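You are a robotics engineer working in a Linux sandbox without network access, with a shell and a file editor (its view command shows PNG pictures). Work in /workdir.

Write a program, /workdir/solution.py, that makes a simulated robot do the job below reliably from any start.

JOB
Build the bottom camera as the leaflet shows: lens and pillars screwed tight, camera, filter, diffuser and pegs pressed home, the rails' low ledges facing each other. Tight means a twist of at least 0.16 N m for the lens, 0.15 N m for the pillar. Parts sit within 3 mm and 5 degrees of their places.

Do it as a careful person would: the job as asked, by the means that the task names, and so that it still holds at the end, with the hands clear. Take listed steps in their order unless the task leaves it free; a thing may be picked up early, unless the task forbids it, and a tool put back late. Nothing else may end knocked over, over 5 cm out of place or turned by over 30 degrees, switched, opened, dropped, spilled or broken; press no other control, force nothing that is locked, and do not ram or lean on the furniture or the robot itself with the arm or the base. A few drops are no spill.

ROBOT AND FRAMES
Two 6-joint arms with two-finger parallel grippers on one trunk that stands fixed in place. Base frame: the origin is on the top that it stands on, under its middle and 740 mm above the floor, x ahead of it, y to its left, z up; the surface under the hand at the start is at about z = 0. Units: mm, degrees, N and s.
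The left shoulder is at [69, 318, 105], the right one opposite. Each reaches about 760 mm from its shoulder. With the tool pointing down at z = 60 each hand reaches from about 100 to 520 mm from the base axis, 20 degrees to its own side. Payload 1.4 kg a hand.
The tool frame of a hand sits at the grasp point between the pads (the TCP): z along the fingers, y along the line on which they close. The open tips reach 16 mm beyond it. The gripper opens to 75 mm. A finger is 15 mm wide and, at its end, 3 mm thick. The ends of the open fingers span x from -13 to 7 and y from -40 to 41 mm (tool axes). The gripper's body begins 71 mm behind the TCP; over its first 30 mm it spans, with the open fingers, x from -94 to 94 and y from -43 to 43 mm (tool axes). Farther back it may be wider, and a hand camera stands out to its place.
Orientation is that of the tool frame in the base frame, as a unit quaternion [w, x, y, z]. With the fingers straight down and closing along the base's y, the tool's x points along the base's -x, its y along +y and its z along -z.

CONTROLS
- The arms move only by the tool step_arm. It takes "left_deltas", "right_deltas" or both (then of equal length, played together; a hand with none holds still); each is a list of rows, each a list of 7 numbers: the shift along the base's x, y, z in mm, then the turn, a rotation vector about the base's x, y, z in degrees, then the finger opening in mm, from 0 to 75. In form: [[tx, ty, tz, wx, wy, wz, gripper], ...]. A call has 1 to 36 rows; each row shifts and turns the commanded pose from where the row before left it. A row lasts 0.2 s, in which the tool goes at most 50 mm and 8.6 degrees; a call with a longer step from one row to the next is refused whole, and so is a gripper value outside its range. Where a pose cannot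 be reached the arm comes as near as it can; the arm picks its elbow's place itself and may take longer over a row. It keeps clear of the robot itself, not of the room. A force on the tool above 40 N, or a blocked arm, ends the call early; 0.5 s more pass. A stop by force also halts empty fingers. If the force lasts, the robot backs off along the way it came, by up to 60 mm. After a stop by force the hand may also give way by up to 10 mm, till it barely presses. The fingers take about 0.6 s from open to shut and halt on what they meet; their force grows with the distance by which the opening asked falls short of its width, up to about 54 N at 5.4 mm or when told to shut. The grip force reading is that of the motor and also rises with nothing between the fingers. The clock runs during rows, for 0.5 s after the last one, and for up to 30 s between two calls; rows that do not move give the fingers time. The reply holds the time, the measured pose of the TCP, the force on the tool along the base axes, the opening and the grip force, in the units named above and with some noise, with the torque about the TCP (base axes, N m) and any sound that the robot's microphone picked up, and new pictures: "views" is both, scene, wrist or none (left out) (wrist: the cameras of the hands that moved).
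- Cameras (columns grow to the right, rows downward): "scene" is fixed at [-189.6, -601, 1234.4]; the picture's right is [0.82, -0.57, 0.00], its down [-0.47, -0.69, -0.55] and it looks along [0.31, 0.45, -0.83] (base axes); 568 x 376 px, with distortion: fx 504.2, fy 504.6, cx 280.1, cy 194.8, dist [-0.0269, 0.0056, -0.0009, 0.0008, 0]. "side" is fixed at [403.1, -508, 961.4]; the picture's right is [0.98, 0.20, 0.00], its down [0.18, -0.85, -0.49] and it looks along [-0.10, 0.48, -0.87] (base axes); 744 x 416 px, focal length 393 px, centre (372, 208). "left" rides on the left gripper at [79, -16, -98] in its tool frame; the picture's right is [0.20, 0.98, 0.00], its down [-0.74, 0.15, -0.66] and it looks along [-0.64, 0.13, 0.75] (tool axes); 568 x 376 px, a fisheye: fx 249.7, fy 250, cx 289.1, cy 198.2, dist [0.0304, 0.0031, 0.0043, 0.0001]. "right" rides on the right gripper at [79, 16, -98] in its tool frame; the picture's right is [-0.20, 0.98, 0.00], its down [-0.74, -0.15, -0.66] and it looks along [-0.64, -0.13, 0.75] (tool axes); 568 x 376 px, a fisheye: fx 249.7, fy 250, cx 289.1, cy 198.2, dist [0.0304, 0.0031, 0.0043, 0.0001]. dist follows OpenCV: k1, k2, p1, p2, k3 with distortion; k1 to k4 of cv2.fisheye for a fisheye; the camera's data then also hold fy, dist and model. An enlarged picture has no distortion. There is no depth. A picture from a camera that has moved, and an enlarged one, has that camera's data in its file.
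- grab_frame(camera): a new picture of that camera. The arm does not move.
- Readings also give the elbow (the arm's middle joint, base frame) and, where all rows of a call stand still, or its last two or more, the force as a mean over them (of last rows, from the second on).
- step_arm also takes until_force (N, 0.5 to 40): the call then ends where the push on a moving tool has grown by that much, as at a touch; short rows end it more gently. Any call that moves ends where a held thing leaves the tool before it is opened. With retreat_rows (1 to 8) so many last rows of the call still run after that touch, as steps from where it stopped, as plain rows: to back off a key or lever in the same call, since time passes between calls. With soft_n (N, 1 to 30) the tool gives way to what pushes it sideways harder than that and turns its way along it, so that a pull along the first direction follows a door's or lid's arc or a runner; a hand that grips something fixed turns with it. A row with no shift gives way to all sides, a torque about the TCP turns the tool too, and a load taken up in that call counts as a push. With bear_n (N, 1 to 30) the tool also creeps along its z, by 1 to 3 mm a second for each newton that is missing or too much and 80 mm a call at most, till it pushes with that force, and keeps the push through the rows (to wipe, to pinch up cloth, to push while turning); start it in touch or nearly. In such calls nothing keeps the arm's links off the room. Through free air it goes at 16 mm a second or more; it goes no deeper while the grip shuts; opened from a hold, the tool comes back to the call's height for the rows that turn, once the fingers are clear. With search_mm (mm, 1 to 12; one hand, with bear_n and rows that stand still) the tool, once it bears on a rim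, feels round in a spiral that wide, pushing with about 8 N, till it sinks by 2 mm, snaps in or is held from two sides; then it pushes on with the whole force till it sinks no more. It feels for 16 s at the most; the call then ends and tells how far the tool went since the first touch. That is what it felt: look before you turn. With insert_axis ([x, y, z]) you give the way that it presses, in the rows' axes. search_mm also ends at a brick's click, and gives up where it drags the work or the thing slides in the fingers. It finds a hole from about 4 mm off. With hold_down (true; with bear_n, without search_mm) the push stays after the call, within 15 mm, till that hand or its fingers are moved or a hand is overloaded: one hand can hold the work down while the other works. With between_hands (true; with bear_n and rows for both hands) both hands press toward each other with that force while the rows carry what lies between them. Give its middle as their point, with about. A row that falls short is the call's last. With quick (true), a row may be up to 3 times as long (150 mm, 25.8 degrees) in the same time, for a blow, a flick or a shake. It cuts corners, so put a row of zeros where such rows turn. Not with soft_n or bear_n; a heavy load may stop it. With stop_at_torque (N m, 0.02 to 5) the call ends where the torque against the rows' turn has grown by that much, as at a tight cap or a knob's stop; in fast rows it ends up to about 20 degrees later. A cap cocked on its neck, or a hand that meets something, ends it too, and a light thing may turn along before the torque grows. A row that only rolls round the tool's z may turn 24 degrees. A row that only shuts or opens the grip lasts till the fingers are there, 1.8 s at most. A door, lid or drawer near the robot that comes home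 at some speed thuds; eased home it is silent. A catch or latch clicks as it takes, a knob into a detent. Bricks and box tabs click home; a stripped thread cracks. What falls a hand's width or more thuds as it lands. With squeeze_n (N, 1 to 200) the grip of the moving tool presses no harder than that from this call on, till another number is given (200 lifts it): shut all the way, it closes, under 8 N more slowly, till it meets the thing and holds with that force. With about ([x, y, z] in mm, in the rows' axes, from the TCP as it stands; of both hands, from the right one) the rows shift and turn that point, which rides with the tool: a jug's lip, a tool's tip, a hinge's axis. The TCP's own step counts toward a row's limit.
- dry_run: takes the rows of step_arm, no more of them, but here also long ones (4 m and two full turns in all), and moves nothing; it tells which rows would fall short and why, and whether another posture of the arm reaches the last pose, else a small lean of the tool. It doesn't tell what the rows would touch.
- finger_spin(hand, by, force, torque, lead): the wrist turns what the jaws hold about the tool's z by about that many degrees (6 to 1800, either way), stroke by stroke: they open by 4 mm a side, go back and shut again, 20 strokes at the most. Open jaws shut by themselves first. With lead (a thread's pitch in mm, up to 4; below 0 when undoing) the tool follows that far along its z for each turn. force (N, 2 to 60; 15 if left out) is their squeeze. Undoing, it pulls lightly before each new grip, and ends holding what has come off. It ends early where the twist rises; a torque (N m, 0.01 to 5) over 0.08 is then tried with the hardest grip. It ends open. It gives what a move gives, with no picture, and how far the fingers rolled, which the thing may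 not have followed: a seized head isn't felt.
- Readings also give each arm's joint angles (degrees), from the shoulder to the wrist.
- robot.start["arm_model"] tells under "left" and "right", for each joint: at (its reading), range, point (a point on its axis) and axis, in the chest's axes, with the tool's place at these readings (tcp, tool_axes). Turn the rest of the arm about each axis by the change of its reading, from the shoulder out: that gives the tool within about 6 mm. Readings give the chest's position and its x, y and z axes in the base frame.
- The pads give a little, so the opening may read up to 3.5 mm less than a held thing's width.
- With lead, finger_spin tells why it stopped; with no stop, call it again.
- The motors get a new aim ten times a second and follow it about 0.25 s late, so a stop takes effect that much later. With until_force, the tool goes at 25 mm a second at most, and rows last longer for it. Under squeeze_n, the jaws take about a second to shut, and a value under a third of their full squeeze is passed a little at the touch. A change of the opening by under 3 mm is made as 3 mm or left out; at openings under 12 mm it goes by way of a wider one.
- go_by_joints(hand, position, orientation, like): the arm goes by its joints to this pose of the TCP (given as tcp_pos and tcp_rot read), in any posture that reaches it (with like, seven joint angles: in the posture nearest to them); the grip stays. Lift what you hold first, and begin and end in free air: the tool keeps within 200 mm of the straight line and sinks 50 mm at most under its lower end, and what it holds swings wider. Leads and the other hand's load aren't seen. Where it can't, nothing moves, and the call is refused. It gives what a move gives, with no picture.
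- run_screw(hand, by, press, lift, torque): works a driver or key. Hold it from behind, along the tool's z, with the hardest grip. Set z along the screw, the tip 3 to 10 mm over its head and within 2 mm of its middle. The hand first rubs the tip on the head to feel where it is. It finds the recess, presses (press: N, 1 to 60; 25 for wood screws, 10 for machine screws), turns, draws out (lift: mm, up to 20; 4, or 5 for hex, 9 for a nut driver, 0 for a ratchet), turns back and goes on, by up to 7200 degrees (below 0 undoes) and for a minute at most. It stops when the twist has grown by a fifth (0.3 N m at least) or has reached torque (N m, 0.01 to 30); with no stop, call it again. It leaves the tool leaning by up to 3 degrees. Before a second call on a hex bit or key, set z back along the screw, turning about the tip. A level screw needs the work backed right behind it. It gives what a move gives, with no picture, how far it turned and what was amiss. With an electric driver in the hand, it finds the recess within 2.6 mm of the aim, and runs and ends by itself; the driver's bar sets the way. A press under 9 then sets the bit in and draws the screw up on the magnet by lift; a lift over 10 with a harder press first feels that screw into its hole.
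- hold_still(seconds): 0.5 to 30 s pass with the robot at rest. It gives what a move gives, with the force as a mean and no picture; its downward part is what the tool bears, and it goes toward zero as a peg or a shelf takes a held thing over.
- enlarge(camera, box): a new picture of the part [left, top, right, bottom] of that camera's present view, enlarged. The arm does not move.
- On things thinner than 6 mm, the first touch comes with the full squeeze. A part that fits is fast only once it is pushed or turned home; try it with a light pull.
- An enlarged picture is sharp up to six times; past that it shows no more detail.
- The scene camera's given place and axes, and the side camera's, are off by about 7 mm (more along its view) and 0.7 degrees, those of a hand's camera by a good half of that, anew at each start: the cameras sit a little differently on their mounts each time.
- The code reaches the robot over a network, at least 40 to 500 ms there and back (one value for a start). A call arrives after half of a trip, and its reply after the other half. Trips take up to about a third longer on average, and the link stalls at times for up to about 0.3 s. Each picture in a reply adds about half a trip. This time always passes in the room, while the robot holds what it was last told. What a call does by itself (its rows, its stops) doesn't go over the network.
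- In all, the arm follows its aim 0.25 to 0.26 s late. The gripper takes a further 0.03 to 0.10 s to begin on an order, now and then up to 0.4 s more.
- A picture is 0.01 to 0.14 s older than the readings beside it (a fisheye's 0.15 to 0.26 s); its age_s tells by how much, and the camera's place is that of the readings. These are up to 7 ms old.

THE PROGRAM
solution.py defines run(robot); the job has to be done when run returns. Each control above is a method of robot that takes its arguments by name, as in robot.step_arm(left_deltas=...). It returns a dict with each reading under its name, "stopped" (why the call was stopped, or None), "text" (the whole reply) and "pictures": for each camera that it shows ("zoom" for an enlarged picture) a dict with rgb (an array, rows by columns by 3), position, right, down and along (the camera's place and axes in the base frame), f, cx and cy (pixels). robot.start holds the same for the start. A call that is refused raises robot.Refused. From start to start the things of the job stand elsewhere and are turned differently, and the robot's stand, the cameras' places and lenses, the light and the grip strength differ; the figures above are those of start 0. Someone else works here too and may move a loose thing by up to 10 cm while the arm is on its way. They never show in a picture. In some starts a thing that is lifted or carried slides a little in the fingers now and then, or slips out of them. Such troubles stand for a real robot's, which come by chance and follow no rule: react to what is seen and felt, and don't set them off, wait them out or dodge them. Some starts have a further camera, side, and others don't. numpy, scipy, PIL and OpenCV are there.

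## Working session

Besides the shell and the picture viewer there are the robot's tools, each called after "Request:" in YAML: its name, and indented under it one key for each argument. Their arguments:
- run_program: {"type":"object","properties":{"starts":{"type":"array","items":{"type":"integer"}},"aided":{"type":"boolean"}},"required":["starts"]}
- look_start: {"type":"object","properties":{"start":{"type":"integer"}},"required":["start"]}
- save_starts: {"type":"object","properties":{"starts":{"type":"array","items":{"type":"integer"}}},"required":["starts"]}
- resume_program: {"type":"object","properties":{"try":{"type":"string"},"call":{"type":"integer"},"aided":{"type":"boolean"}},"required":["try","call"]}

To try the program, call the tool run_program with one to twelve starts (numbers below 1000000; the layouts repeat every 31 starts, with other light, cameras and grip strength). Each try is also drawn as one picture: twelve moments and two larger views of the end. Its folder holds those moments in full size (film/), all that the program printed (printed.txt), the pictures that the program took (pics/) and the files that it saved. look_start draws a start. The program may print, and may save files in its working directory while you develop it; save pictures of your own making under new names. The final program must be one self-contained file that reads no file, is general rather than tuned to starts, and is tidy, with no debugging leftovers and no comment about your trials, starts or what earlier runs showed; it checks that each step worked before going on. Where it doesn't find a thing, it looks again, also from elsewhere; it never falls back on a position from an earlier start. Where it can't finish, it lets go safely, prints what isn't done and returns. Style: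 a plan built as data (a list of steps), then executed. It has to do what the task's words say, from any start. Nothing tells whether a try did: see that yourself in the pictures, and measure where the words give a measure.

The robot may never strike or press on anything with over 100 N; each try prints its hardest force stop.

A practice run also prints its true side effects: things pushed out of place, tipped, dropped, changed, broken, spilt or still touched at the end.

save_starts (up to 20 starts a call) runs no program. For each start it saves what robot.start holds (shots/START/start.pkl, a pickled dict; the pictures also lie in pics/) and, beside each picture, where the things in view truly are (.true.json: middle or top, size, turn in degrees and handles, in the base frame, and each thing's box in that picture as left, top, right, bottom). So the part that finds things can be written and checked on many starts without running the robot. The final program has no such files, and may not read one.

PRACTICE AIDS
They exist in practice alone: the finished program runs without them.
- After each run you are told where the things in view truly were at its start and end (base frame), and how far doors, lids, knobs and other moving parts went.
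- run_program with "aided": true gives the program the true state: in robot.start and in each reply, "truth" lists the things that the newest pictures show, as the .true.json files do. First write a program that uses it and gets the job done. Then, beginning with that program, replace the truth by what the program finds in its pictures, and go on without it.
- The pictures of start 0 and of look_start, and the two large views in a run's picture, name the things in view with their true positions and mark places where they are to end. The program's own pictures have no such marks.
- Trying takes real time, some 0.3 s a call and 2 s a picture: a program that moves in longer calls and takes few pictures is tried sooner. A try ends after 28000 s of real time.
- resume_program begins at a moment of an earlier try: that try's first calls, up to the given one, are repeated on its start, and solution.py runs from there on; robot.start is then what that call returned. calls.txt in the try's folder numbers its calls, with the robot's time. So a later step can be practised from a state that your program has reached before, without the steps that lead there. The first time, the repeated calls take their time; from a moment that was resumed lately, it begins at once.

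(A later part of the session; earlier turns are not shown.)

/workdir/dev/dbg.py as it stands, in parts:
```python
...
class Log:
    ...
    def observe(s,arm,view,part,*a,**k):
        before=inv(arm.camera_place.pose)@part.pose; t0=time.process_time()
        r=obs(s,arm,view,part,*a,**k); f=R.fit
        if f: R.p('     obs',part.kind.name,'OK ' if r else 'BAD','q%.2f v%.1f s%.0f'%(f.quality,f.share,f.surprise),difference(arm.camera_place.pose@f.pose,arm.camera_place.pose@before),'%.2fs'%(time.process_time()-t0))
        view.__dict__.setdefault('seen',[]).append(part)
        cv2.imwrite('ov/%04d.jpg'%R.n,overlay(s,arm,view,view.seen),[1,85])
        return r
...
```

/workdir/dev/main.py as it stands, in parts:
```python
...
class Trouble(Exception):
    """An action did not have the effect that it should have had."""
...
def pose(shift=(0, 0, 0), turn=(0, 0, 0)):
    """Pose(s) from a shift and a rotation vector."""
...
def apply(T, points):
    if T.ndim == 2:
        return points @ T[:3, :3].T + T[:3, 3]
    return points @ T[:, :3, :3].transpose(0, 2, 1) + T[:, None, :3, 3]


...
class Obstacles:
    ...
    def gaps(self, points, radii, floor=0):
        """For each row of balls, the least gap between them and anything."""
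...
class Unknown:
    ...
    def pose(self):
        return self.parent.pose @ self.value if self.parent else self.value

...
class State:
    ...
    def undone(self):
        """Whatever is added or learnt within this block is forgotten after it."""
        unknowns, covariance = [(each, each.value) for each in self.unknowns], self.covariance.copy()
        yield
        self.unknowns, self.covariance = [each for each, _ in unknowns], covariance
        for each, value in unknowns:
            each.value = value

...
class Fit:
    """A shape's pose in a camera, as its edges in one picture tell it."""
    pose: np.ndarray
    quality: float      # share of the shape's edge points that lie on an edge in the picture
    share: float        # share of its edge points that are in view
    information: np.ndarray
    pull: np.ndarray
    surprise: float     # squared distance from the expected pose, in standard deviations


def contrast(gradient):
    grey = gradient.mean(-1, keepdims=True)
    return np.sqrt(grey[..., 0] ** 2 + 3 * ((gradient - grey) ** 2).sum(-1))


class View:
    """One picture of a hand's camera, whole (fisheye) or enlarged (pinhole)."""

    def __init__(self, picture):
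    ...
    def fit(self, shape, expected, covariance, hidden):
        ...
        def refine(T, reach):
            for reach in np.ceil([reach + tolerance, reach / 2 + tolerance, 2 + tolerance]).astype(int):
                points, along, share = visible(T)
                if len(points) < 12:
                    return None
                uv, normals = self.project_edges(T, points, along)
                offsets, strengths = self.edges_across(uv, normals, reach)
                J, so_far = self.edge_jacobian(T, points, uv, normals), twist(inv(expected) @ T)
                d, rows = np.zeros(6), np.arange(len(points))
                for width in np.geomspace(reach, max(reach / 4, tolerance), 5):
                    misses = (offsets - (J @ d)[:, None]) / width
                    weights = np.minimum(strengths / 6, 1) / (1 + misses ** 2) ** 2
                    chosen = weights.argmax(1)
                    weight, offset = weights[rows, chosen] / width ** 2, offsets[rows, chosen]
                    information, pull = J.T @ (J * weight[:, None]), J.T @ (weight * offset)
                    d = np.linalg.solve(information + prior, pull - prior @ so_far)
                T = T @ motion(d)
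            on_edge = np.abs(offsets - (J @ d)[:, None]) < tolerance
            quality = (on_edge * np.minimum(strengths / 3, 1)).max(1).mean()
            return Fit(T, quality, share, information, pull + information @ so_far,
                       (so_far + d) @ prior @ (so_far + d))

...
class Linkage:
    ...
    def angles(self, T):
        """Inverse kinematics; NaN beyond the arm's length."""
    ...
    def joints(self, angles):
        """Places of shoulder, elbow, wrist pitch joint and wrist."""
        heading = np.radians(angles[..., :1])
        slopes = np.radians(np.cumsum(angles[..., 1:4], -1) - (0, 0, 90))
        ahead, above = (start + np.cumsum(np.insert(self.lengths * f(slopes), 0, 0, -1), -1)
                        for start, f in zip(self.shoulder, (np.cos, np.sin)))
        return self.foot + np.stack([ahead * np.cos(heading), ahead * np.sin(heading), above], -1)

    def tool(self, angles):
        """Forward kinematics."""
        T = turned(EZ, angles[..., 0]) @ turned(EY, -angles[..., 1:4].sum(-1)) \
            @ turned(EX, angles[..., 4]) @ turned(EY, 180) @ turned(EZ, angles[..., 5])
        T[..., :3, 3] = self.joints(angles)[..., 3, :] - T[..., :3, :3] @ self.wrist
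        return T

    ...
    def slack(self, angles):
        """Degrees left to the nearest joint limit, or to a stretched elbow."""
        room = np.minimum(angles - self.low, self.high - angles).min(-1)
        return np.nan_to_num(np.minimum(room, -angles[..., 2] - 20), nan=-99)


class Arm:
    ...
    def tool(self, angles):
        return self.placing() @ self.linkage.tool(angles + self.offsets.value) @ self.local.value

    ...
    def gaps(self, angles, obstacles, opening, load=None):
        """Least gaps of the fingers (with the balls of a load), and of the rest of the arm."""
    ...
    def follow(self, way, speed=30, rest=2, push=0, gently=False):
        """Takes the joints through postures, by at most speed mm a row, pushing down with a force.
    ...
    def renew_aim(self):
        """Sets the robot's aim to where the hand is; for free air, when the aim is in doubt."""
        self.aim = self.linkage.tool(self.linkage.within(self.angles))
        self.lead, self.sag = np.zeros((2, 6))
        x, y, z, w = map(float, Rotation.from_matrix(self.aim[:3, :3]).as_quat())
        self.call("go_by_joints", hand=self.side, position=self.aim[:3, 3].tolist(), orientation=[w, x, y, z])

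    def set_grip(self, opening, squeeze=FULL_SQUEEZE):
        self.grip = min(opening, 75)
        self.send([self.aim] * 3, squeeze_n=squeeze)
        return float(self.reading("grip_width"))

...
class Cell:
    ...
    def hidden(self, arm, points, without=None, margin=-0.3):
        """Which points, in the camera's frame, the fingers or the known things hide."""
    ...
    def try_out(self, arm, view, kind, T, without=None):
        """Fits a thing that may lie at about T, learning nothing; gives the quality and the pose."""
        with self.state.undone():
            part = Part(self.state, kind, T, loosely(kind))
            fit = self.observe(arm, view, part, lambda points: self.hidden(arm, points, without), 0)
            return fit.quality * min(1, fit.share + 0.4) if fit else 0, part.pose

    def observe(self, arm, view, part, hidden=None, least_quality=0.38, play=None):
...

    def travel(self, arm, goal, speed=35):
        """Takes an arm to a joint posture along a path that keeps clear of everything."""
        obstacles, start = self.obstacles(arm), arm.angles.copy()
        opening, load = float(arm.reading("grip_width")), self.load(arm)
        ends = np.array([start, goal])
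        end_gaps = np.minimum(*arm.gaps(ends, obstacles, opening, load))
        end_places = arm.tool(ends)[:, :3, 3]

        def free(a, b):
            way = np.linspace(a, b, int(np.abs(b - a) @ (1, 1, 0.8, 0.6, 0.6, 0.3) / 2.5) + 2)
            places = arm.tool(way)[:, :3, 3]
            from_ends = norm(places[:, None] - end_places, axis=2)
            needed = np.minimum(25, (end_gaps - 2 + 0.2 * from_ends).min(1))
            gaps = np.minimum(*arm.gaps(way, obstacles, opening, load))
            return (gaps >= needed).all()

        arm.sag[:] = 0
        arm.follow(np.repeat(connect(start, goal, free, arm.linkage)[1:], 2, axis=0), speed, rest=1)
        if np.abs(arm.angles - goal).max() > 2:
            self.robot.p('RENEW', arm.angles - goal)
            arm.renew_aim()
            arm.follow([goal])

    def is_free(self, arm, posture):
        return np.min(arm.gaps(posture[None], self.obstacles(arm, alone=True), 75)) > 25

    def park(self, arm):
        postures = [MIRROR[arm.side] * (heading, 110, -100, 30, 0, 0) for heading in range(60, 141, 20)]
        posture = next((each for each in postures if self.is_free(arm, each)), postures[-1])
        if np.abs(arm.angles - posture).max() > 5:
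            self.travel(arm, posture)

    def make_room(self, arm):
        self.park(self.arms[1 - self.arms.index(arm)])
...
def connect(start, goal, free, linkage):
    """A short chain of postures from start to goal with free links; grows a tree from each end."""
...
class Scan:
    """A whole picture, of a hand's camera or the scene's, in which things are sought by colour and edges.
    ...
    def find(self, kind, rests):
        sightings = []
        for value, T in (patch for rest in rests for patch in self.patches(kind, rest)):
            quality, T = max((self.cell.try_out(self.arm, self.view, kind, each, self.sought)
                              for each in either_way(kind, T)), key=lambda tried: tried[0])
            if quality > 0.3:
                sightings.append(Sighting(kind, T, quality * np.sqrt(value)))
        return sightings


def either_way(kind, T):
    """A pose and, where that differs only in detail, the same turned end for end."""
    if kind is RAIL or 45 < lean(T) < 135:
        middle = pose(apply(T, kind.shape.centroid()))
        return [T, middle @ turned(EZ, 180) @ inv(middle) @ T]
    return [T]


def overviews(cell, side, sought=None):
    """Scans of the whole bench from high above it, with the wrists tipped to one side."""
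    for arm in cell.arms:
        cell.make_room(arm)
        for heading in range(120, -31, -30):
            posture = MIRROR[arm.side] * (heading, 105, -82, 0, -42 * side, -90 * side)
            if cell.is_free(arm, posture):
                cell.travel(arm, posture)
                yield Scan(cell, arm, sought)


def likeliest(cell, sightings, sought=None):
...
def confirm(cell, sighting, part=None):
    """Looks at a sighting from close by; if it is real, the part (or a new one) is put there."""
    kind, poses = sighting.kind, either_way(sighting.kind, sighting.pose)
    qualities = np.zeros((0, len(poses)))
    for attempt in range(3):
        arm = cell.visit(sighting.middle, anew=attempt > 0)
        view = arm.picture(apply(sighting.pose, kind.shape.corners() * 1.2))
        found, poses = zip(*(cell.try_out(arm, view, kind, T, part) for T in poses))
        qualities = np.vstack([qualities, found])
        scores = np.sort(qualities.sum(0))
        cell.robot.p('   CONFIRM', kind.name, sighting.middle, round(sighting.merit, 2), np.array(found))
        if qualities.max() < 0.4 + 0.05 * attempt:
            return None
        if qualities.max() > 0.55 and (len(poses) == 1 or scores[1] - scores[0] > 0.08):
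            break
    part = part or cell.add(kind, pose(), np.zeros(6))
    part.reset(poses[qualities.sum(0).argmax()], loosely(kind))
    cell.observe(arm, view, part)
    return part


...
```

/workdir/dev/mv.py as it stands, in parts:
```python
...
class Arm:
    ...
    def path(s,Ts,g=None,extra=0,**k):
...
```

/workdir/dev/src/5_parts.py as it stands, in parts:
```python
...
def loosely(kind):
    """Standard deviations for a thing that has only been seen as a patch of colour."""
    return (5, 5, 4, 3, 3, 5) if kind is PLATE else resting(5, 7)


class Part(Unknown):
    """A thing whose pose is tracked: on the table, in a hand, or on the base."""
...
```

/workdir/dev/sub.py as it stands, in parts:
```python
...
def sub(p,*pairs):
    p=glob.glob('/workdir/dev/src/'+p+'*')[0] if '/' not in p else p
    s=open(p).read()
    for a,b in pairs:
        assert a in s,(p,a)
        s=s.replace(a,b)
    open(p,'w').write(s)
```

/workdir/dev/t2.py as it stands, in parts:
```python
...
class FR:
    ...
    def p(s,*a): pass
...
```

```bash
cd /workdir; cat dev/src/8_hand* dev/src/90_mount*; cat dev/dbg.py dev/L.sh dev/build.py dev/sub.py
```

```text
# ---------------------------------------------------------------- handling

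def see(cell, arm, part, *others):
    """Looks at a part, which has to show, and at others, which may be hidden."""
    if arm.held and arm.reading("grip_width") < arm.grasp.width - 6:
        raise Trouble(f"the {arm.held.kind.name} has slipped out of the hand")
    if not part.parent and lean(part.pose) > 45:
        part.loosen(resting(0.8, 0.8))
    if part in cell.look(arm, [part, *others]) and part in cell.look(arm, [part, *others]):
        raise Trouble(f"the {part.kind.name} is not where it was")


def home_in(cell, arm, target, point, watched, tolerance, rise=8, tries=8):
    """Looks and comes down until a point of the tool is at the pose that target() gives."""
    for attempt in range(tries + 1):
        see(cell, arm, *watched)
        miss = difference(arm.pose @ pose(point), target() @ pose(point))
        cell.robot.p('      miss', miss, 'sag', arm.sag)
        if attempt == tries or norm(miss * (1, 1, 0.5, 0.3, 0.3, 0.2)) < tolerance * (1 + 0.06 * attempt):
            return
        arm.come_down(target(), point, rise, 0.5 if attempt else 0.8)


def approach(cell, arm, part, grasp, turn):
    """Brings the open hand round a part."""
    arm.grasp, tool = grasp, turn @ grasp.tool
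    cell.make_room(arm)
    arm.set_grip(opening_for(grasp, turn))
    cell.travel(arm, arm.linkage.within(arm.solve(clear_of(part.pose @ tool))))
    see(cell, arm, part)
    arm.glide(clear_of(part.pose @ tool, 0.5), 8)
    home_in(cell, arm, lambda: raised(part.pose @ tool, 0.5), 8 * EZ, [part], 1.5, rise=6, tries=4)


def shut(arm, part, grasp, squeeze=Arm.FULL_SQUEEZE):
    if not -5 < arm.set_grip(0, squeeze) - grasp.width < 5:
        raise Trouble(f"the {part.kind.name} is not between the fingers")


def pick(cell, arm, part, grasp):
    turn = easiest_turn(cell, arm, part, grasp, part.pose, part.kind.skews)
    approach(cell, arm, part, grasp, turn)
    shut(arm, part, grasp)
    offset = twist(inv(arm.pose) @ part.pose @ turn @ grasp.tool) * (1, 0, 1, 0, 1, 0)
    part.reset(motion(offset) @ inv(grasp.tool), (1, 0.5, 1, 0.7, 1, 1), arm)
    arm.held = part
    arm.glide(raised(arm.pose, LIFT))
    see(cell, arm, part)


def draw_back(arm):
    """Opens the hand and takes it off what it held, as far as it reaches."""
    arm.set_grip(arm.grasp.width + PLAY)
    arm.sag[:] = 0
    way = arm.solve(np.array([clear_of(arm.pose, share) for share in np.linspace(0, 1, 6)]))
    arm.follow([arm.angles, *way[arm.linkage.slack(way) > -1]], 12)


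def set_down(cell, arm, T):
    """Rests the held part on the table."""
    part = arm.held
    T = T @ easiest_turn(cell, arm, part, arm.grasp, T)

    def target(height):
        return raised(T, height) @ inv(part.value)

    cell.travel(arm, arm.solve(target(LIFT)))
    home_in(cell, arm, lambda: target(6), part.value[:3, 3], [part], 2, tries=3)
    arm.glide(target(-1), 4, push=part.kind.weight + 2)
    T[:2, 3] = part.pose[:2, 3]
    arm.held = None
    part.reset(T, resting(1.5, 2))
    draw_back(arm)
    see(cell, arm, part)


def fetch(cell, part, goal, leeway):
    """Gets a part into a hand that can mount it at goal, and returns that arm."""
    legs = route(cell, part, goal, leeway)
    cell.robot.p('ROUTE', part.kind.name, [(a.side, part.kind.grasps.index(g), twist(T).round()) for a, g, T in legs], round(route.cost, 1))
    for arm, grasp, T in legs:
        if arm.held is not part:
            pick(cell, arm, part, grasp)
        if T is goal:
            return arm
        set_down(cell, arm, T)


# ---------------------------------------------------------------- mounting

@dataclass(eq=False)
class Step:
    """One part's place in the assembly, and how it is fixed there."""
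    kind: Kind
    on: Kind            # what carries it
    place: np.ndarray   # its final pose on that
    free: float         # from this height above its place on, it touches nothing
    seat: float = 0     # at this height it rests before it is fixed
    fix: object = None
    thread: float = 0   # degrees from the start of its thread to the end
    squeezes: tuple = ()    # grips to run it down, and to tighten it: one that slips past tight
    leeway: tuple = skews(0)    # how far from straight it may be put on

    def misfit(self, part, support):
        """How far a part is from its place: to the side, above it, and by the turn."""
        T = inv(support.pose @ self.place @ part.kind.turns) @ part.pose
        T = T[T[:, 0, 0].argmax()]
        return norm(T[:2, 3]), T[2, 3], lean(T) if part.kind.symmetry == ROUND else norm(twist(T)[3:])

    def is_seated(self, part, support, skew=0):
        aside, above, angle = self.misfit(part, support)
        return aside < 4 and -3 < above < self.seat + 2.5 and angle < 4 + skew


# Where a part is tried, in the tool's x and y, if it doesn't go into its seat.
ASIDES = 2.5 * np.array([(0, 0), (0, 0), (1, 0), (-1, 0), (0, 1), (0, -1), *CORNERS, (2, 0), (-2, 0)])
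STROKE_STEP = 7.5
STROKE_TURNS = turned(EZ, -np.arange(0, 720, STROKE_STEP))
TIGHT = 0.32        # twist read at the wrist, the wrist's own friction included


def lower_in(cell, arm, step, support):
    """Lowers the held part into its seat; where it doesn't sink, tries a little to the side."""
    part = arm.held
    turn = easiest_turn(cell, arm, part, arm.grasp, support.pose @ step.place, step.leeway)
    place = step.place @ turn

    def target(height, aside=(0, 0)):
        T = raised(support.pose @ place, height) @ inv(part.value)
        return pose(aside[0] * np.cross(EZ, T[:3, 1]) + aside[1] * T[:3, 1]) @ T

    cell.travel(arm, arm.solve(target(step.free + 18)))
    for aside in ASIDES:
        home_in(cell, arm, lambda: target(step.free + 6, aside), part.value[:3, 3], [part, support], 0.7)
        cell.robot.rel(part, support.pose @ place, 'hover')
        arm.glide(target(step.seat, aside), 3, rest=0)
        arm.glide(target(step.seat, aside), 3, push=part.kind.weight + 3)
        part.loosen((0.7, 0.2, 0.7, 0.5, 1, 0.5))
        see(cell, arm, part, support)
        cell.robot.rel(part, support.pose @ place, 'down')
        if step.is_seated(part, support, lean(turn)):
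            arm.held, spin = None, np.degrees(np.arctan2(turn[1, 0], turn[0, 0]))
            part.reset(step.place @ pose(step.seat * EZ, spin * EZ), (0.4, 0.4, 0.5, 0.4, 0.4, 0.5), support)
            return
        arm.glide(raised(arm.pose, 6), 4)
    raise Trouble(f"the {part.kind.name} doesn't go into its seat")


def ease_open(arm):
    """Lets go of a fixed part without ever pulling at it; a light pull undoes a press fit."""
    arm.follow([arm.angles], 8, rest=0, push=3)
    arm.set_grip(arm.grasp.width + PLAY)


def bear_down(arm):
    """Pushes ever harder until a snap is heard, and tells whether it was."""
    arm.heard.clear()
    posture = arm.angles.copy()
    for force in (10, 16, 22, 27, 31, 34):
        arm.follow([posture], 5, push=force)
        arm.robot.p('   PUSH', force, arm.reading('force'), arm.pose[:3, 3], arm.heard)
        if "snap" in arm.heard:
            break
    return arm.heard[-1:] == ["snap"]


def press_top(cell, arm, part):
    """Presses on a part with the fingertips; the open hand is round the part before and after."""
    height, opening = part.kind.top
    around = inv(part.pose) @ arm.pose
    tips = around.copy()
    tips[:3, 3] = height * EZ - tips[:3, :3] @ (1, 0, 14)
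    arm.glide(raised(part.pose @ pose((0, 0, tips[2, 3] - around[2, 3])) @ around, 10), 8)
    arm.set_grip(opening)
    home_in(cell, arm, lambda: raised(part.pose @ tips, 7), 14 * EZ, [part], 1.2, rise=6, tries=4)
    arm.glide(part.pose @ tips, 3)
    snapped = bear_down(arm)
    arm.glide(raised(arm.pose, 8), 6)
    arm.set_grip(arm.grasp.width + PLAY)
    return snapped


def press(cell, arm, part, step):
    snapped = bear_down(arm)
    ease_open(arm)
    if not (snapped and arm.heard[-1] == "snap" or press_top(cell, arm, part)):
        raise Trouble(f"the {part.kind.name} doesn't snap home")
    part.nudge(np.r_[-step.seat * EZ, 0, 0, 0])


def arcs(cell, arm, part, grasp):
    """The unbroken runs of clockwise turns through which a hand can keep a grasp on a part."""
    angles = arm.solve(part.pose @ STROKE_TURNS @ grasp.tool)
    good = arm.linkage.slack(angles) > 5
    if good.any():
        gaps = arm.gaps(angles[good], cell.obstacles(arm, [part], alone=True), grasp.width + PLAY)
        good[good] = np.minimum(*gaps) > 3
    return [list(run) for free, run in itertools.groupby(range(len(good)), good.__getitem__) if free]


def sweep(arm, part, start, end, **options):
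    """Takes the hand round a part's axis, from one of the STROKE_TURNS to another."""
    turns = STROKE_TURNS[np.linspace(start, end, abs(end - start) + 1).round().astype(int)]
    arm.follow(arm.solve(part.pose @ turns @ arm.grasp.tool), 45, **options)


def screw(cell, arm, part, step):
    """Turns a part home, stroke by stroke, with a grip that slips once it is tight."""
    ease_open(arm)
    choices = [(hand, grasp, arc) for hand in cell.arms for grasp in part.kind.grasps if grasp.mounts
               for arc in arcs(cell, hand, part, grasp)]
    if not choices:
        raise Trouble(f"the {part.kind.name} can't be turned")
    hand, grasp, arc = max(choices, key=lambda choice: len(choice[2]) - 5 * choice[1].cost
                           + 4 * (choice[0] is arm) + 3 * (choice[1] is arm.grasp))
    first, middle, (light, firm), to_go = arc[0], arc[len(arc) // 2], step.squeezes, step.thread
    if hand is arm and grasp is arm.grasp:
        at = arc[norm(arm.solve(part.pose @ STROKE_TURNS[arc] @ grasp.tool) - arm.angles, axis=1).argmin()]
    else:
        draw_back(arm)
        hand.heard, arm, at = arm.heard, hand, middle
        approach(cell, arm, part, grasp, STROKE_TURNS[at])
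    while to_go > -700:
        if to_go <= 0 and arm.heard[-1:] == ["pop"]:
            sweep(arm, part, at, middle)
            at = middle
            if not press_top(cell, arm, part):
                raise Trouble(f"what carries the {part.kind.name} has come loose")
            arm.glide(part.pose @ STROKE_TURNS[at] @ grasp.tool, 6)
        start = first if to_go > 0 else max(first, middle - 4)
        sweep(arm, part, at, start, rest=1)
        home_in(cell, arm, lambda: part.pose @ STROKE_TURNS[start] @ grasp.tool, 8 * EZ,
                [part, part.parent], 1.5, rise=5, tries=3)
        cell.robot.p('   ', to_go, cell.robot.tr(part), cell.robot.tr(part.parent))
        at = min(arc[-1], start + max(int(to_go / STROKE_STEP) + 2, 8))
        shut(arm, part, grasp, light if to_go > 0 else firm)
        sweep(arm, part, start, at, rest=3, push=4 if to_go > 0 else 8, gently=True)
        felt = arm.reading("wrist_torque")[2]
        arm.robot.p('   STROKE', at - start, felt, arm.reading('force'), arm.heard[-2:])
        ease_open(arm)
        if to_go <= 0 and felt > TIGHT and arm.heard[-1:] != ["pop"]:
            return arm
        to_go -= (at - start) * STROKE_STEP
        part.value[2, 3] = step.place[2, 3] + step.seat * max(0, to_go / step.thread)
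        part.loosen((0, 0, 0.5, 0, 0, 0))
    raise Trouble(f"the {part.kind.name} doesn't get tight")


def mount(cell, step, part, support):
    """Brings a part to its seat, or takes hold of it there, fixes it, and looks at the result."""
    if part.parent is support and step.is_seated(part, support):
        if not step.fix:
            return
        arm, grasp, _ = route(cell, part, part.pose)[-1]
        approach(cell, arm, part, grasp, easiest_turn(cell, arm, part, grasp, part.pose))
        shut(arm, part, grasp)
    else:
        arm = fetch(cell, part, support.pose @ step.place, step.leeway)
        lower_in(cell, arm, step, support)
    if step.fix:
        arm = step.fix(cell, arm, part, step) or arm
    draw_back(arm)
    part.loosen((1, 1, 1.5, 1, 1, 1))
    see(cell, arm, part, support)
    cell.robot.rel(part, support.pose @ step.place, 'END')
    aside, above, angle = step.misfit(part, support)
    if np.hypot(aside, above) > 3 or angle > 4:
        raise Trouble(f"the {part.kind.name} doesn't sit in its place")


def recover(cell):
    """Brings the hands into free air after a trouble; a hand keeps what it still holds."""
    for arm in cell.arms:
        if arm.held and arm.set_grip(0) < arm.grasp.width - 6:
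            part, arm.held = arm.held, None
            part.reset(pose(part.middle * (1, 1, 0)) @ part.kind.rests[-1], resting(1, 1))
        if arm.grasp and arm.pose[2, 3] < 200:
            if arm.held:
                arm.glide(raised(arm.pose, 15))
            else:
                ease_open(arm)
                draw_back(arm)
        arm.renew_aim()


def carry_out(cell, step, mounted):
    """Does one step with a part that is not yet mounted, and tries again after a trouble."""
    support = next(part for part in cell.parts if part.kind is step.on)
    part = min((part for part in cell.parts if part.kind is step.kind and part not in mounted),
               key=lambda part: min(hold_costs(arm, part.kind, part.pose, cell.obstacles(arm, [part], alone=True)).min()
                                    for arm in cell.arms))
    for attempt in range(ATTEMPTS):
        try:
            if attempt:
                recover(cell)
                if not isinstance(part.parent, Arm):
                    locate(cell, part)
            mount(cell, step, part, support)
            return part
        except (Trouble, cell.robot.Refused) as trouble:
            print(f"{step.kind.name}: {trouble}")
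            cell.robot.p('TROUBLE', trouble)
    raise Trouble(f"giving up on the {step.kind.name}")


def let_go(cell):
    """Sets down what a hand still holds, and takes both hands clear of the work."""
    for arm in cell.arms:
        places = stopovers(cell, arm.held, cell.obstacles(arm), 60) if arm.held else []
        for T in places:
            with suppress(Trouble):
                if arm.held:
                    set_down(cell, arm, T)
        cell.park(arm)


# ---------------------------------------------------------------- the job

ATTEMPTS = 8
STOCK = {PLATE: 1, HOLDER: 1, LIGHT: 1, DIFFUSER: 1, RAIL: 2, CAMERA: 1, FILTER: 1, LENS: 1, PILLAR: 4}
PLAN = [
    Step(CAMERA, BASE, pose((0, 0, 14)), 9.5, 1.2, press),
    Step(LENS, CAMERA, pose((0, 0, 41)), 4, 3.3, screw, 1440, (9, 22)),
    Step(FILTER, LENS, pose((0, 0, 40)), 8, 1.2, press),
    *(Step(PILLAR, BASE, pose((72 * a, 54 * b, 14)), 12, 5, screw, 1440, (32, 32)) for a, b in CORNERS),
    Step(PLATE, BASE, pose((0, 0, 94)), 13),
    Step(LIGHT, PLATE, pose((0, 0, 6)), 10),
    Step(DIFFUSER, LIGHT, pose((0, 0, 20)), 8, 1.2, press),
    *(Step(PEG, PLATE, pose((64 * a, 28 * b, -2)), 8, 1.2, press) for a, b in CORNERS),
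    *(Step(RAIL, PLATE, turned(EZ, side) @ pose((0, 28, 56)), 9, leeway=RAIL.skews) for side in (0, 180)),
]


def run(robot):
    cell, mounted = Cell(robot), []
    try:
        survey(cell, STOCK)
        for step in PLAN:
            mounted.append(carry_out(cell, step, mounted))
    except (Trouble, robot.Refused) as trouble:
        print(f"Stopped: {trouble}. Not mounted:", ", ".join(step.kind.name for step in PLAN[len(mounted):]))
        with suppress(Trouble, robot.Refused):
            recover(cell)
    with suppress(Trouble, robot.Refused):
        let_go(cell)
import sys,os,time,pickle; sys.path.insert(0,'/workdir/dev'); sys.path.insert(0,'/workdir')
os.environ['OMP_NUM_THREADS']=os.environ['OPENBLAS_NUM_THREADS']='1'
import main
from main import *
cv2.setNumThreads(1)
np.set_printoptions(precision=2,suppress=True,linewidth=200)
KINDS={'camera base':BASE,'camera':CAMERA,'lens':LENS,'lens filter':FILTER,'pillar':PILLAR,'brass peg':PEG,'carrier plate':PLATE,'ring light':LIGHT,'diffuser ring':DIFFUSER,'board rail':RAIL}
def truepose(t):
    R=turned(EZ,t['yaw'])@turned(EY,90 if t['tilt']>45 else 0); return pose(np.array(t['centre'])-R[:3,2]*t['size'][2]/2)@R
class Log:
    def __init__(s,robot):
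        s.robot=robot; s.start=robot.start; s.Refused=robot.Refused; s.last=robot.start; s.n=0; s.truth=robot.start.get('truth'); s.f=open('log.txt','w'); s.g=open('texts.txt','w'); s.pic=0
    def p(s,*a): print('[%d %.0f]'%(s.n,s.last['t']),*a,file=s.f,flush=True)
    def tr(s,p): return terr(None,s,p).split(' est')[0]
    def rel(s,p,goal,tag=''): s.p('   REL',tag,twist(inv(goal)@p.pose),s.tr(p))
    def __getattr__(s,n):
        def f(**k):
            r=getattr(s.robot,n)(**k); s.n+=1
            if 'left_tcp_pos' in r: s.last=r
            if r.get('truth'): s.truth=r['truth']
            x=[l for l in r['text'].split('\n') if not l.startswith(('left','right','chest','t:','truth','picture')) and l.strip()]
            if n in('enlarge','grab_frame'): x=[]
            print(s.n,n,{a:((len(b),np.sum(b,0)[:6].round(1).tolist()) if 'deltas' in a else b) for a,b in k.items() if a!='box'},x,*[(h[0],r[h+'_joint angles'],r[h+'_force'],r[h+'_wrist_torque'],r[h+'_grip_width']) for h in ('left','right') if h+'_force' in r and (h+'_deltas' in k or k.get('hand')==h)],file=s.g,flush=True)
            if x: s.p('   TEXT',n,' | '.join(x)[:400])
            return r
        return f
def overlay(cell,arm,view,parts):
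    im=np.ascontiguousarray((255*(view.rgb[:,:,::-1]/255)**.75).astype(np.uint8))
    for part in parts:
        T=inv(arm.camera_place.pose)@part.pose; P,_=part.shape.edges(inv(T)[:3,3],view.focal[0]); X=apply(T,P); X=X[view.shows(X)]
        if len(X) and not isinstance(part.shape,Fingers): X=X[~cell.hidden(arm,X,part)]
        for u in view.pixels(X): cv2.circle(im,tuple((u*16).astype(int)),18,(0,0,255) if part.parent is not arm else (255,0,255),-1,cv2.LINE_AA,4)
    return im
def hook(R):
    os.makedirs('ov',exist_ok=True)
    obs,fit0=Cell.observe,View.fit
    def fit(s,*a,**k): R.fit=fit0(s,*a,**k); return R.fit
    def observe(s,arm,view,part,*a,**k):
        before=inv(arm.camera_place.pose)@part.pose; t0=time.process_time()
        r=obs(s,arm,view,part,*a,**k); f=R.fit
        if f: R.p('     obs',part.kind.name,'OK ' if r else 'BAD','q%.2f v%.1f s%.0f'%(f.quality,f.share,f.surprise),difference(arm.camera_place.pose@f.pose,arm.camera_place.pose@before),'%.2fs'%(time.process_time()-t0))
        view.__dict__.setdefault('seen',[]).append(part)
        cv2.imwrite('ov/%04d.jpg'%R.n,overlay(s,arm,view,view.seen),[1,85])
        return r
    Cell.observe=observe; View.fit=fit
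def terr(cell,R,part):
    T=[t for t in R.truth or [] if KINDS.get(t['name']) is part.kind]
    if not T: return 'no truth'
    c=apply(part.pose,EZ*T[0]['size'][2]/2); t=min(T,key=lambda t:norm(c-t['centre']))
    I=lambda v:np.array(v,int).tolist()
    return f"{part.kind.name} {I(t['centre'])} yaw {I(t['yaw'])} tilt {t['tilt']} z {I(t['foot_top_z'])} est {c.round(1)} lean {lean(part.pose):.1f}"
def save(cell,R,name):
    for o in [cell]+cell.arms: o.robot=None
    pickle.dump((cell,R.n),open(f'{name}.pkl','wb'))
    for o in [cell]+cell.arms: o.robot=R
    R.p('CHECKPOINT',name)
def load(R,path):
    cell,R.n=pickle.load(open('/workdir/runs/'+path,'rb'))
    for o in [cell]+cell.arms: o.robot=R
    K={k.name:k for k in [*KINDS.values(),HOLDER]}
    for p in cell.parts: p.kind=K[p.kind.name]; p.shape=p.kind.shape
    return cell
def part(cell,kind,k=0): return [p for p in cell.parts if p.kind.name==kind][k]
def resync(cell,R,p):
    T=[t for t in R.truth if KINDS.get(t['name']) is p.kind]
    t=min(T,key=lambda t:norm(p.middle-t['centre'])); p.reset(truepose(t),resting(1,1))
def rel(cell,R,p,goal):
    R.p('   REL',p.kind.name,twist(inv(goal)@p.pose),'|',terr(cell,R,p).split(' est')[0])
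def st(R,a,tag=''):
    R.p('   ST',tag,'pos',a.pose[:3,3],'aim-read',difference(a.aim,a.read_pose()),'F',a.reading('force'),'T',a.reading('wrist_torque'),'w',a.reading('grip_width'),a.reading('grasp_force'))
def bring(cell,R,p,goal):
    t=time.process_time(); legs=route(cell,p,goal()); R.p('ROUTE',[(a.side,n,twist(T).round()) for a,n,T in legs],round(route.cost,1),round(time.process_time()-t,1))
    for a,n,T in legs[:-1]:
        pick(cell,a,p,n); R.p(terr(cell,R,p), twist(p.value@p.kind.grasps[n].tool))
        set_down(cell,a,n,T); R.p(terr(cell,R,p))
    a,n,_=legs[-1]
    pick(cell,a,p,n); R.p(terr(cell,R,p), twist(p.value@p.kind.grasps[n].tool))
    turn=easiest_turn(cell,a,p,n,goal()); return a,n,turn,lambda h: raised(goal()@turn,h)@inv(p.value)
def report(cell,R):
    import lay; cwd=os.getcwd(); s=int(cwd.split('start')[-1])%31; os.chdir('/workdir'); T=lay.things(s); os.chdir(cwd)
    R.p('BENCH',twist(cell.bench.pose),'leaflet',cell.bench.leaflet is not None and twist(inv(cell.bench.pose)@cell.bench.leaflet)); o=[]
    for p in cell.parts:
        C=[t for t in T if KINDS.get(t['name']) is p.kind]
        if not C: o.append(f'{p.kind.name} {p.middle.round()}'); continue
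        c=apply(p.pose,EZ*C[0]['size'][2]/2); t=min(C,key=lambda t:norm(c-t['centre'])); yaw=np.degrees(np.arctan2(p.pose[1,0],p.pose[0,0]))
        o.append(f"{p.kind.name} {norm(c-t['centre']):.0f}"+(f" y{(yaw-t['yaw']+90)%360-90:.0f}" if p.kind is RAIL else ''))
    R.p('STOCK','; '.join(o))
def go(robot,resume=None,steps=None,stop=99):
    R=Log(robot); hook(R); t0=time.process_time(); sv0,co0=main.survey,main.carry_out
    if resume:
        cell=load(R,resume+'.pkl'); mounted=[cell.parts[i] for i in cell.mounted]
        for a in cell.arms: a.grasp=None
        main.Cell=lambda robot: cell; main.survey=lambda *a: None
    else:
        def survey(cell,stock):
            try: sv0(cell,stock)
            finally: report(cell,R)
            cell.mounted=[]; save(cell,R,'c0')
        main.survey=survey; mounted=[]
    def carry_out(cell,step,done):
        i=len(done)
        if i<len(mounted): return mounted[i]
        if i>=stop: raise SystemExit
        p=co0(cell,step,done); cell.mounted=[cell.parts.index(q) for q in done+[p]]; save(cell,R,'c%d'%(i+1)); return p
    main.carry_out=carry_out
    try: main.run(R)
    except SystemExit: pass
    R.p('FINISHED cpu',round(time.process_time()-t0))
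#!/bin/bash
# usage: L.sh [run dir glob] ; prints the log without successful observations
d=$(ls -d /workdir/runs/${1:-*} | tail -1)
grep -vE "obs [a-z ]* OK" $d/log.txt | cut -c1-${2:-200}; cat $d/printed.txt | tail -12
import glob,sys
src=''.join(open(f).read() for f in sorted(glob.glob('/workdir/dev/src/[0-9]*.py')))
open('/workdir/dev/main.py','w').write(src.rstrip()+'\n')
import glob
def sub(p,*pairs):
    p=glob.glob('/workdir/dev/src/'+p+'*')[0] if '/' not in p else p
    s=open(p).read()
    for a,b in pairs:
        assert a in s,(p,a)
        s=s.replace(a,b)
    open(p,'w').write(s)
```

```bash
cd /workdir/dev; cat > e1.py <<'EOF'
from sub import sub
sub('3_vision',
('''    quality: float      # share of the shape's edge points that lie on an edge in the picture
    share: float        # share of its edge points that are in view
''','''    points: np.ndarray  # the shape's edge points that are in view
    hits: np.ndarray    # from 0 to 1: how well each of them lies on an edge in the picture
    share: float        # what share of all its edge points they are
'''),
('''    surprise: float     # squared distance from the expected pose, in standard deviations
''','''    surprise: float     # squared distance from the expected pose, in standard deviations

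    @property
    def quality(self):
        return self.hits.mean()

    def evidence(self, rival):
        """What the edge points that a rival fit doesn't share say for this one, or against it."""
        own = norm(self.points[:, None] - rival.points, axis=2).min(1) > 3.3
        return (self.hits[own] - 0.45).sum()
'''),
('''            quality = (on_edge * np.minimum(strengths / 3, 1)).max(1).mean()
            return Fit(T, quality, share, information, pull + information @ so_far,
''','''            hits = (on_edge * np.minimum(strengths / 3, 1)).max(1)
            return Fit(T, apply(T, points), hits, share, information, pull + information @ so_far,
'''))
sub('4_arm',
('''        """Degrees left to the nearest joint limit, or to a stretched elbow."""
        room = np.minimum(angles - self.low, self.high - angles).min(-1)
        return np.nan_to_num(np.minimum(room, -angles[..., 2] - 20), nan=-99)
''','''        """Degrees left to the nearest joint limit, a stretched elbow, or a wrist over the foot."""
        room = np.minimum(angles - self.low, self.high - angles).min(-1)
        ahead = (self.joints(angles * (0, 1, 1, 1, 1, 1))[..., 3, 0] - self.foot[0] - 80) / 3
        return np.nan_to_num(np.min([room, -angles[..., 2] - 20, ahead], axis=0), nan=-99)
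'''))
sub('6_world',
('''        """Fits a thing that may lie at about T, learning nothing; gives the quality and the pose."""
        with self.state.undone():
            part = Part(self.state, kind, T, loosely(kind))
            fit = self.observe(arm, view, part, lambda points: self.hidden(arm, points, without), 0)
            return fit.quality * min(1, fit.share + 0.4) if fit else 0, part.pose
''','''        """Fits a thing that may lie at about T, learning nothing; gives quality, pose and fit."""
        with self.state.undone():
            part = Part(self.state, kind, T, loosely(kind))
            fit = self.observe(arm, view, part, lambda points: self.hidden(arm, points, without), 0)
            return fit.quality * min(1, fit.share + 0.4) if fit else 0, part.pose, fit
'''),
('''    def travel(self, arm, goal, speed=35):
        """Takes an arm to a joint posture along a path that keeps clear of everything."""
        obstacles, start = self.obstacles(arm), arm.angles.copy()
''','''    def path(self, arm, goal):
        """Joint postures that lead an arm to a goal and keep clear of everything."""
        obstacles, start = self.obstacles(arm), arm.angles.copy()
'''),
('''        end_places = arm.tool(ends)[:, :3, 3]
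''','''        end_places, slack = arm.tool(ends)[:, :3, 3], min(0, arm.linkage.slack(ends).min() - 1)
'''),
('''            gaps = np.minimum(*arm.gaps(way, obstacles, opening, load))
            return (gaps >= needed).all()

        arm.sag[:] = 0
        arm.follow(np.repeat(connect(start, goal, free, arm.linkage)[1:], 2, axis=0), speed, rest=1)
        if np.abs(arm.angles - goal).max() > 2:
            self.robot.p('RENEW', arm.angles - goal)
            arm.renew_aim()
            arm.follow([goal])
''','''            return arm.linkage.slack(way).min() > slack and (np.min(arm.gaps(way, obstacles, opening, load), 0) > needed).all()

        return connect(start, goal, free, arm.linkage)[1:]

    def travel(self, arm, goal):
        """Takes an arm to a joint posture."""
        if not np.isfinite(goal).all():
            raise Trouble("a place is out of reach")
        for tolerance in (2, 3, 5):
            arm.sag[:] = 0
            arm.follow(np.repeat(self.path(arm, goal), 2, axis=0), 35, rest=1)
            if np.abs(arm.angles - goal).max() < tolerance:
                return
            self.robot.p('RENEW', arm.angles - goal)
            arm.renew_aim()
        raise Trouble("the arm doesn't get to where it is sent")
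'''))
sub('75_find',
('''            quality, T = max((self.cell.try_out(self.arm, self.view, kind, each, self.sought)
                              for each in either_way(kind, T)), key=lambda tried: tried[0])
''','''            quality, T, _ = max((self.cell.try_out(self.arm, self.view, kind, each, self.sought)
                                 for each in either_way(kind, T)), key=lambda tried: tried[0])
'''),
('''            if cell.is_free(arm, posture):
                cell.travel(arm, posture)
                yield Scan(cell, arm, sought)
''','''            if cell.is_free(arm, posture):
                with suppress(Trouble):
                    cell.travel(arm, posture)
                    yield Scan(cell, arm, sought)
'''),
('''    qualities = np.zeros((0, len(poses)))
    for attempt in range(3):
''','''    best, evidence = 0, 0
    for attempt in range(4):
'''),
('''        found, poses = zip(*(cell.try_out(arm, view, kind, T, part) for T in poses))
        qualities = np.vstack([qualities, found])
        scores = np.sort(qualities.sum(0))
        cell.robot.p('   CONFIRM', kind.name, sighting.middle, round(sighting.merit, 2), np.array(found))
        if qualities.max() < 0.4 + 0.05 * attempt:
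            return None
        if qualities.max() > 0.55 and (len(poses) == 1 or scores[1] - scores[0] > 0.08):
            break
''','''        qualities, poses, fits = zip(*(cell.try_out(arm, view, kind, T, part) for T in poses))
        best = max(best, *qualities)
        evidence += fits[0].evidence(fits[-1]) - fits[-1].evidence(fits[0]) if all(fits) \\
            else 20 * (qualities[0] - qualities[-1])
        cell.robot.p('   CONFIRM', kind.name, sighting.middle, round(sighting.merit, 2), np.array(qualities), round(evidence, 1))
        if best < min(0.4 + 0.05 * attempt, 0.5):
            return None
        if best > 0.55 - 0.05 * attempt and (len(poses) == 1 or abs(evidence) > 7):
            break
'''),
('''poses[qualities.sum(0).argmax()]''','''poses[0 if evidence > 0 else -1]'''))
sub('90_mount',
('''    for arm in cell.arms:
        if arm.held and arm.set_grip(0) < arm.grasp.width - 6:
''','''    for arm in cell.arms:
        if arm.grasp:
            arm.grasp.cost += 0.7
        if arm.held and arm.set_grip(0) < arm.grasp.width - 6:
'''),
('''        arm.renew_aim()


def carry_out''','''        arm.grasp = arm.held and arm.grasp
        arm.renew_aim()


def carry_out'''))
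sub('6_world',
('''        if np.abs(arm.angles - posture).max() > 5:
            self.travel(arm, posture)
''','''        if np.abs(arm.angles - posture).max() > 5:
            self.travel(arm, posture)
        arm.grasp = arm.held and arm.grasp
'''))
EOF
python e1.py && python build.py && cd .. && cat solution.py && cat dev/t2.py | head -50; python lay.py 2>/dev/null | head -5; cat lay.py
```

```text
import sys; sys.path.insert(0,'/workdir/dev')
from dbg import *
def run(robot): go(robot,stop=0)
from sv import *
import time
class FR:
    Refused=KeyError
    def p(s,*a): pass
def world(s):
    d=pickle.load(open(f'/workdir/shots/{s}/start.pkl','rb')); R=FR(); R.start=d; cell=Cell(R); T=alltruth(s); B=cell.bench; B.find_top(Scan(cell))
    for t in T:
        K=KINDS[t['name']]; P=truepose(t)
        cell.add(K,P,resting(1,1))
    B.leaflet=B.pose@pose((-200,0,0)); cell.wary=False; B.bare=B.is_on(B.GRID)
    return cell
if __name__=='__main__':
  for s in map(int,sys.argv[1:]):
    cell=world(s); done=[]; out=[]; t0=time.process_time()
    for step in PLAN:
        sup=part(cell,step.on.name); c=[p for p in cell.parts if p.kind is step.kind and p not in done]
        if not c: continue
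        p=min(c,key=lambda part: min(hold_costs(arm, part.kind, part.pose, cell.obstacles(arm, [part], alone=True)).min() for arm in cell.arms))
        done.append(p)
        try: legs=route(cell,p,sup.pose@step.place,step.leeway); o='%d:%.0f'%(len(legs),route.cost)
        except Trouble: 
            ob={a:cell.obstacles(a,[p],alone=True) for a in cell.arms}
            o='FAIL(%s%s)'%tuple('+-'[not any(np.isfinite(hold_costs(a,p.kind,T,ob[a],k)[[bool(m) or g.mounts for g in p.kind.grasps]]).any() for a in cell.arms for k in K)] for T,m,K in ((p.pose,1,p.kind.skews),(sup.pose@step.place,0,step.leeway)))
        p.reset(step.place,resting(1,1),sup)
        if step.thread: o+='a%d'%(7.5*max([len(a) for h in cell.arms for g in p.kind.grasps if g.mounts for a in arcs(cell,h,p,g)],default=0))
        out.append(step.kind.name[:3]+o)
    print(s,round(time.process_time()-t0),*out,flush=True)
0 [('camera base', [321.0, 129.0, 13.0], -90.0, [176.0, 140.0, 26.0]), ('carrier plate', [341.0, -121.0, 22.0], -67.0, [168.0, 132.0, 16.0])] set()
1 [('camera base', [191.0, 133.0, 13.0], -100.0, [176.0, 140.0, 26.0]), ('carrier plate', [159.0, -113.0, 20.0], 72.0, [168.0, 132.0, 16.0])] {('carrier plate', (168.0, 132.0, 16.0), 8)}
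2 [('camera base', [323.0, 250.0, 13.0], -90.0, [176.0, 140.0, 26.0]), ('carrier plate', [186.0, -26.0, 19.0], -151.0, [168.0, 132.0, 16.0])] {('carrier plate', (168.0, 132.0, 16.0), 7)}
3 [('camera base', [214.0, 118.0, 13.0], -156.0, [176.0, 140.0, 26.0]), ('carrier plate', [387.0, -130.0, 21.0], 11.0, [168.0, 132.0, 16.0])] {('carrier plate', (168.0, 132.0, 16.0), 8)}
4 [('camera base', [364.0, -287.0, 13.0], 80.0, [176.0, 140.0, 26.0]), ('carrier plate', [359.0, -493.0, 22.0], -174.0, [168.0, 132.0, 16.0])] set()
import json,glob,numpy as np,cv2,pickle
def things(s):
    out={}
    for f in glob.glob(f'shots/{s}/pics/*.true.json'):
        for t in json.load(open(f))['things']:
            out[(t['name'],tuple(t['centre']))]=t
    return list(out.values())
if __name__=='__main__':
    tiles=[]
    col={'camera base':(180,180,180),'carrier plate':(0,0,0),'ring light':(0,0,255),'board rail':(0,200,220),'camera':(255,0,0),'lens':(60,60,60),'lens filter':(0,120,255),'pillar':(150,100,150),'diffuser ring':(200,200,100),'brass peg':(0,150,150)}
    for s in range(16):
        im=np.full((330,560,3),255,np.uint8); k=0.4
        P=lambda x,y:(int(300-y*k),int(290-x*k))
        for sy in (300,-300):
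            cv2.circle(im,P(60,sy),int(520*k),(220,255,220),1); cv2.circle(im,P(60,sy),15,(0,200,0),2)
        T=things(s)
        for t in T:
            x,y,z=t['centre'];a=np.radians(t['yaw']);L,W,H=t['size']
            if t['tilt']>45: L=H
            u=np.array([np.cos(a),np.sin(a)]);v=np.array([-u[1],u[0]])
            pts=np.array([P(*(np.array([x,y])+i*L/2*u+j*W/2*v)) for i,j in((1,1),(1,-1),(-1,-1),(-1,1))])
            cv2.polylines(im,[pts],True,col.get(t['name'],(255,0,255)),2)
            cv2.line(im,P(x,y),P(*(np.array([x,y])+L/2*u)),(255,0,255),1)
        cv2.putText(im,f'{s} n={len(T)}',(5,20),0,0.6,(0,0,0),1)
        cv2.rectangle(im,(0,0),(559,329),(0,0,0),1)
        tiles.append(im)
        print(s,[(t['name'],t['centre'],t['yaw'],t['size']) for t in T if t['name'] in('camera base','carrier plate')], set((t['name'],tuple(t['size']),t['tilt']) for t in T)-set((t['name'],tuple(t['size']),t['tilt']) for t in things(0)))
    cv2.imwrite('pics/lay.png',np.vstack([np.hstack(tiles[r*4:r*4+4]) for r in range(4)]))
```

```bash
cd /workdir/dev; (timeout 500 python t2.py 0 2 4 6 & timeout 500 python t2.py 1 3 11 13; wait); cd ..; printf "import sys; sys.path.insert(0,'/workdir/dev')\nfrom dbg import *\ndef run(robot): go(robot)\n" > solution.py
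```

```text
1 11 cam1:0 len3:17a262 fil1:3 pil2:9a247 pil2:8a172 pil2:10a240 pil2:9a247 pla1:1 rin1:5 dif1:3 peg1:2 peg1:2 peg1:3 rai1:7 rai1:7
0 11 cam1:0 len3:14a255 fil1:2 pil2:9a232 pil2:8a240 pil2:9a247 pil2:8a240 pla1:2 rin1:6 dif1:3 peg1:2 peg1:2 peg1:2 rai1:6 rai2:14
3 9 cam1:1 len3:14a262 fil1:3 pil2:8a247 pil2:9a255 pil2:8a247 pil2:14a247 pla1:2 rin1:5 dif1:3 peg1:2 peg1:2 peg1:2 rai1:6 rai1:12
2 13 cam1:0 len3:18a255 fil1:2 pil2:9a240 pil3:13a247 pil2:9a247 pil2:9a240 pla1:1 rin1:7 dif2:7 peg1:2 peg1:2 peg1:2 rai1:12 rai1:14
4 13 cam1:0 len3:16a255 pil2:12a247 pil3:13a240 pil2:8a240 pil2:13a255 pla1:1 rin1:3 dif1:2 peg1:2 peg1:2 peg1:2 peg1:2 rai1:12 rai1:12
11 22 cam1:0 len3:18a240 fil1:2 pil2:13a240 pil2:8a240 pil3:15a232 pil3:19a202 pla1:1 rin2:12 dif2:12 peg1:2 peg1:2 peg1:2 rai1:5 rai1:6
6 13 cam1:4 len2:10a255 fil1:2 pil2:9a240 pil2:9a240 pil2:13a240 pil2:9a247 pla1:1 rin1:3 dif2:10 peg1:2 peg1:3 peg1:2 rai2:17 rai1:16
13 15 cam1:5 len3:19a255 fil1:2 pil3:13a240 pil2:9a255 pil3:13a255 pil2:13a240 pla1:1 rin1:6 dif1:2 peg1:6 peg1:4 peg1:3 rai1:12 rai2:17
```

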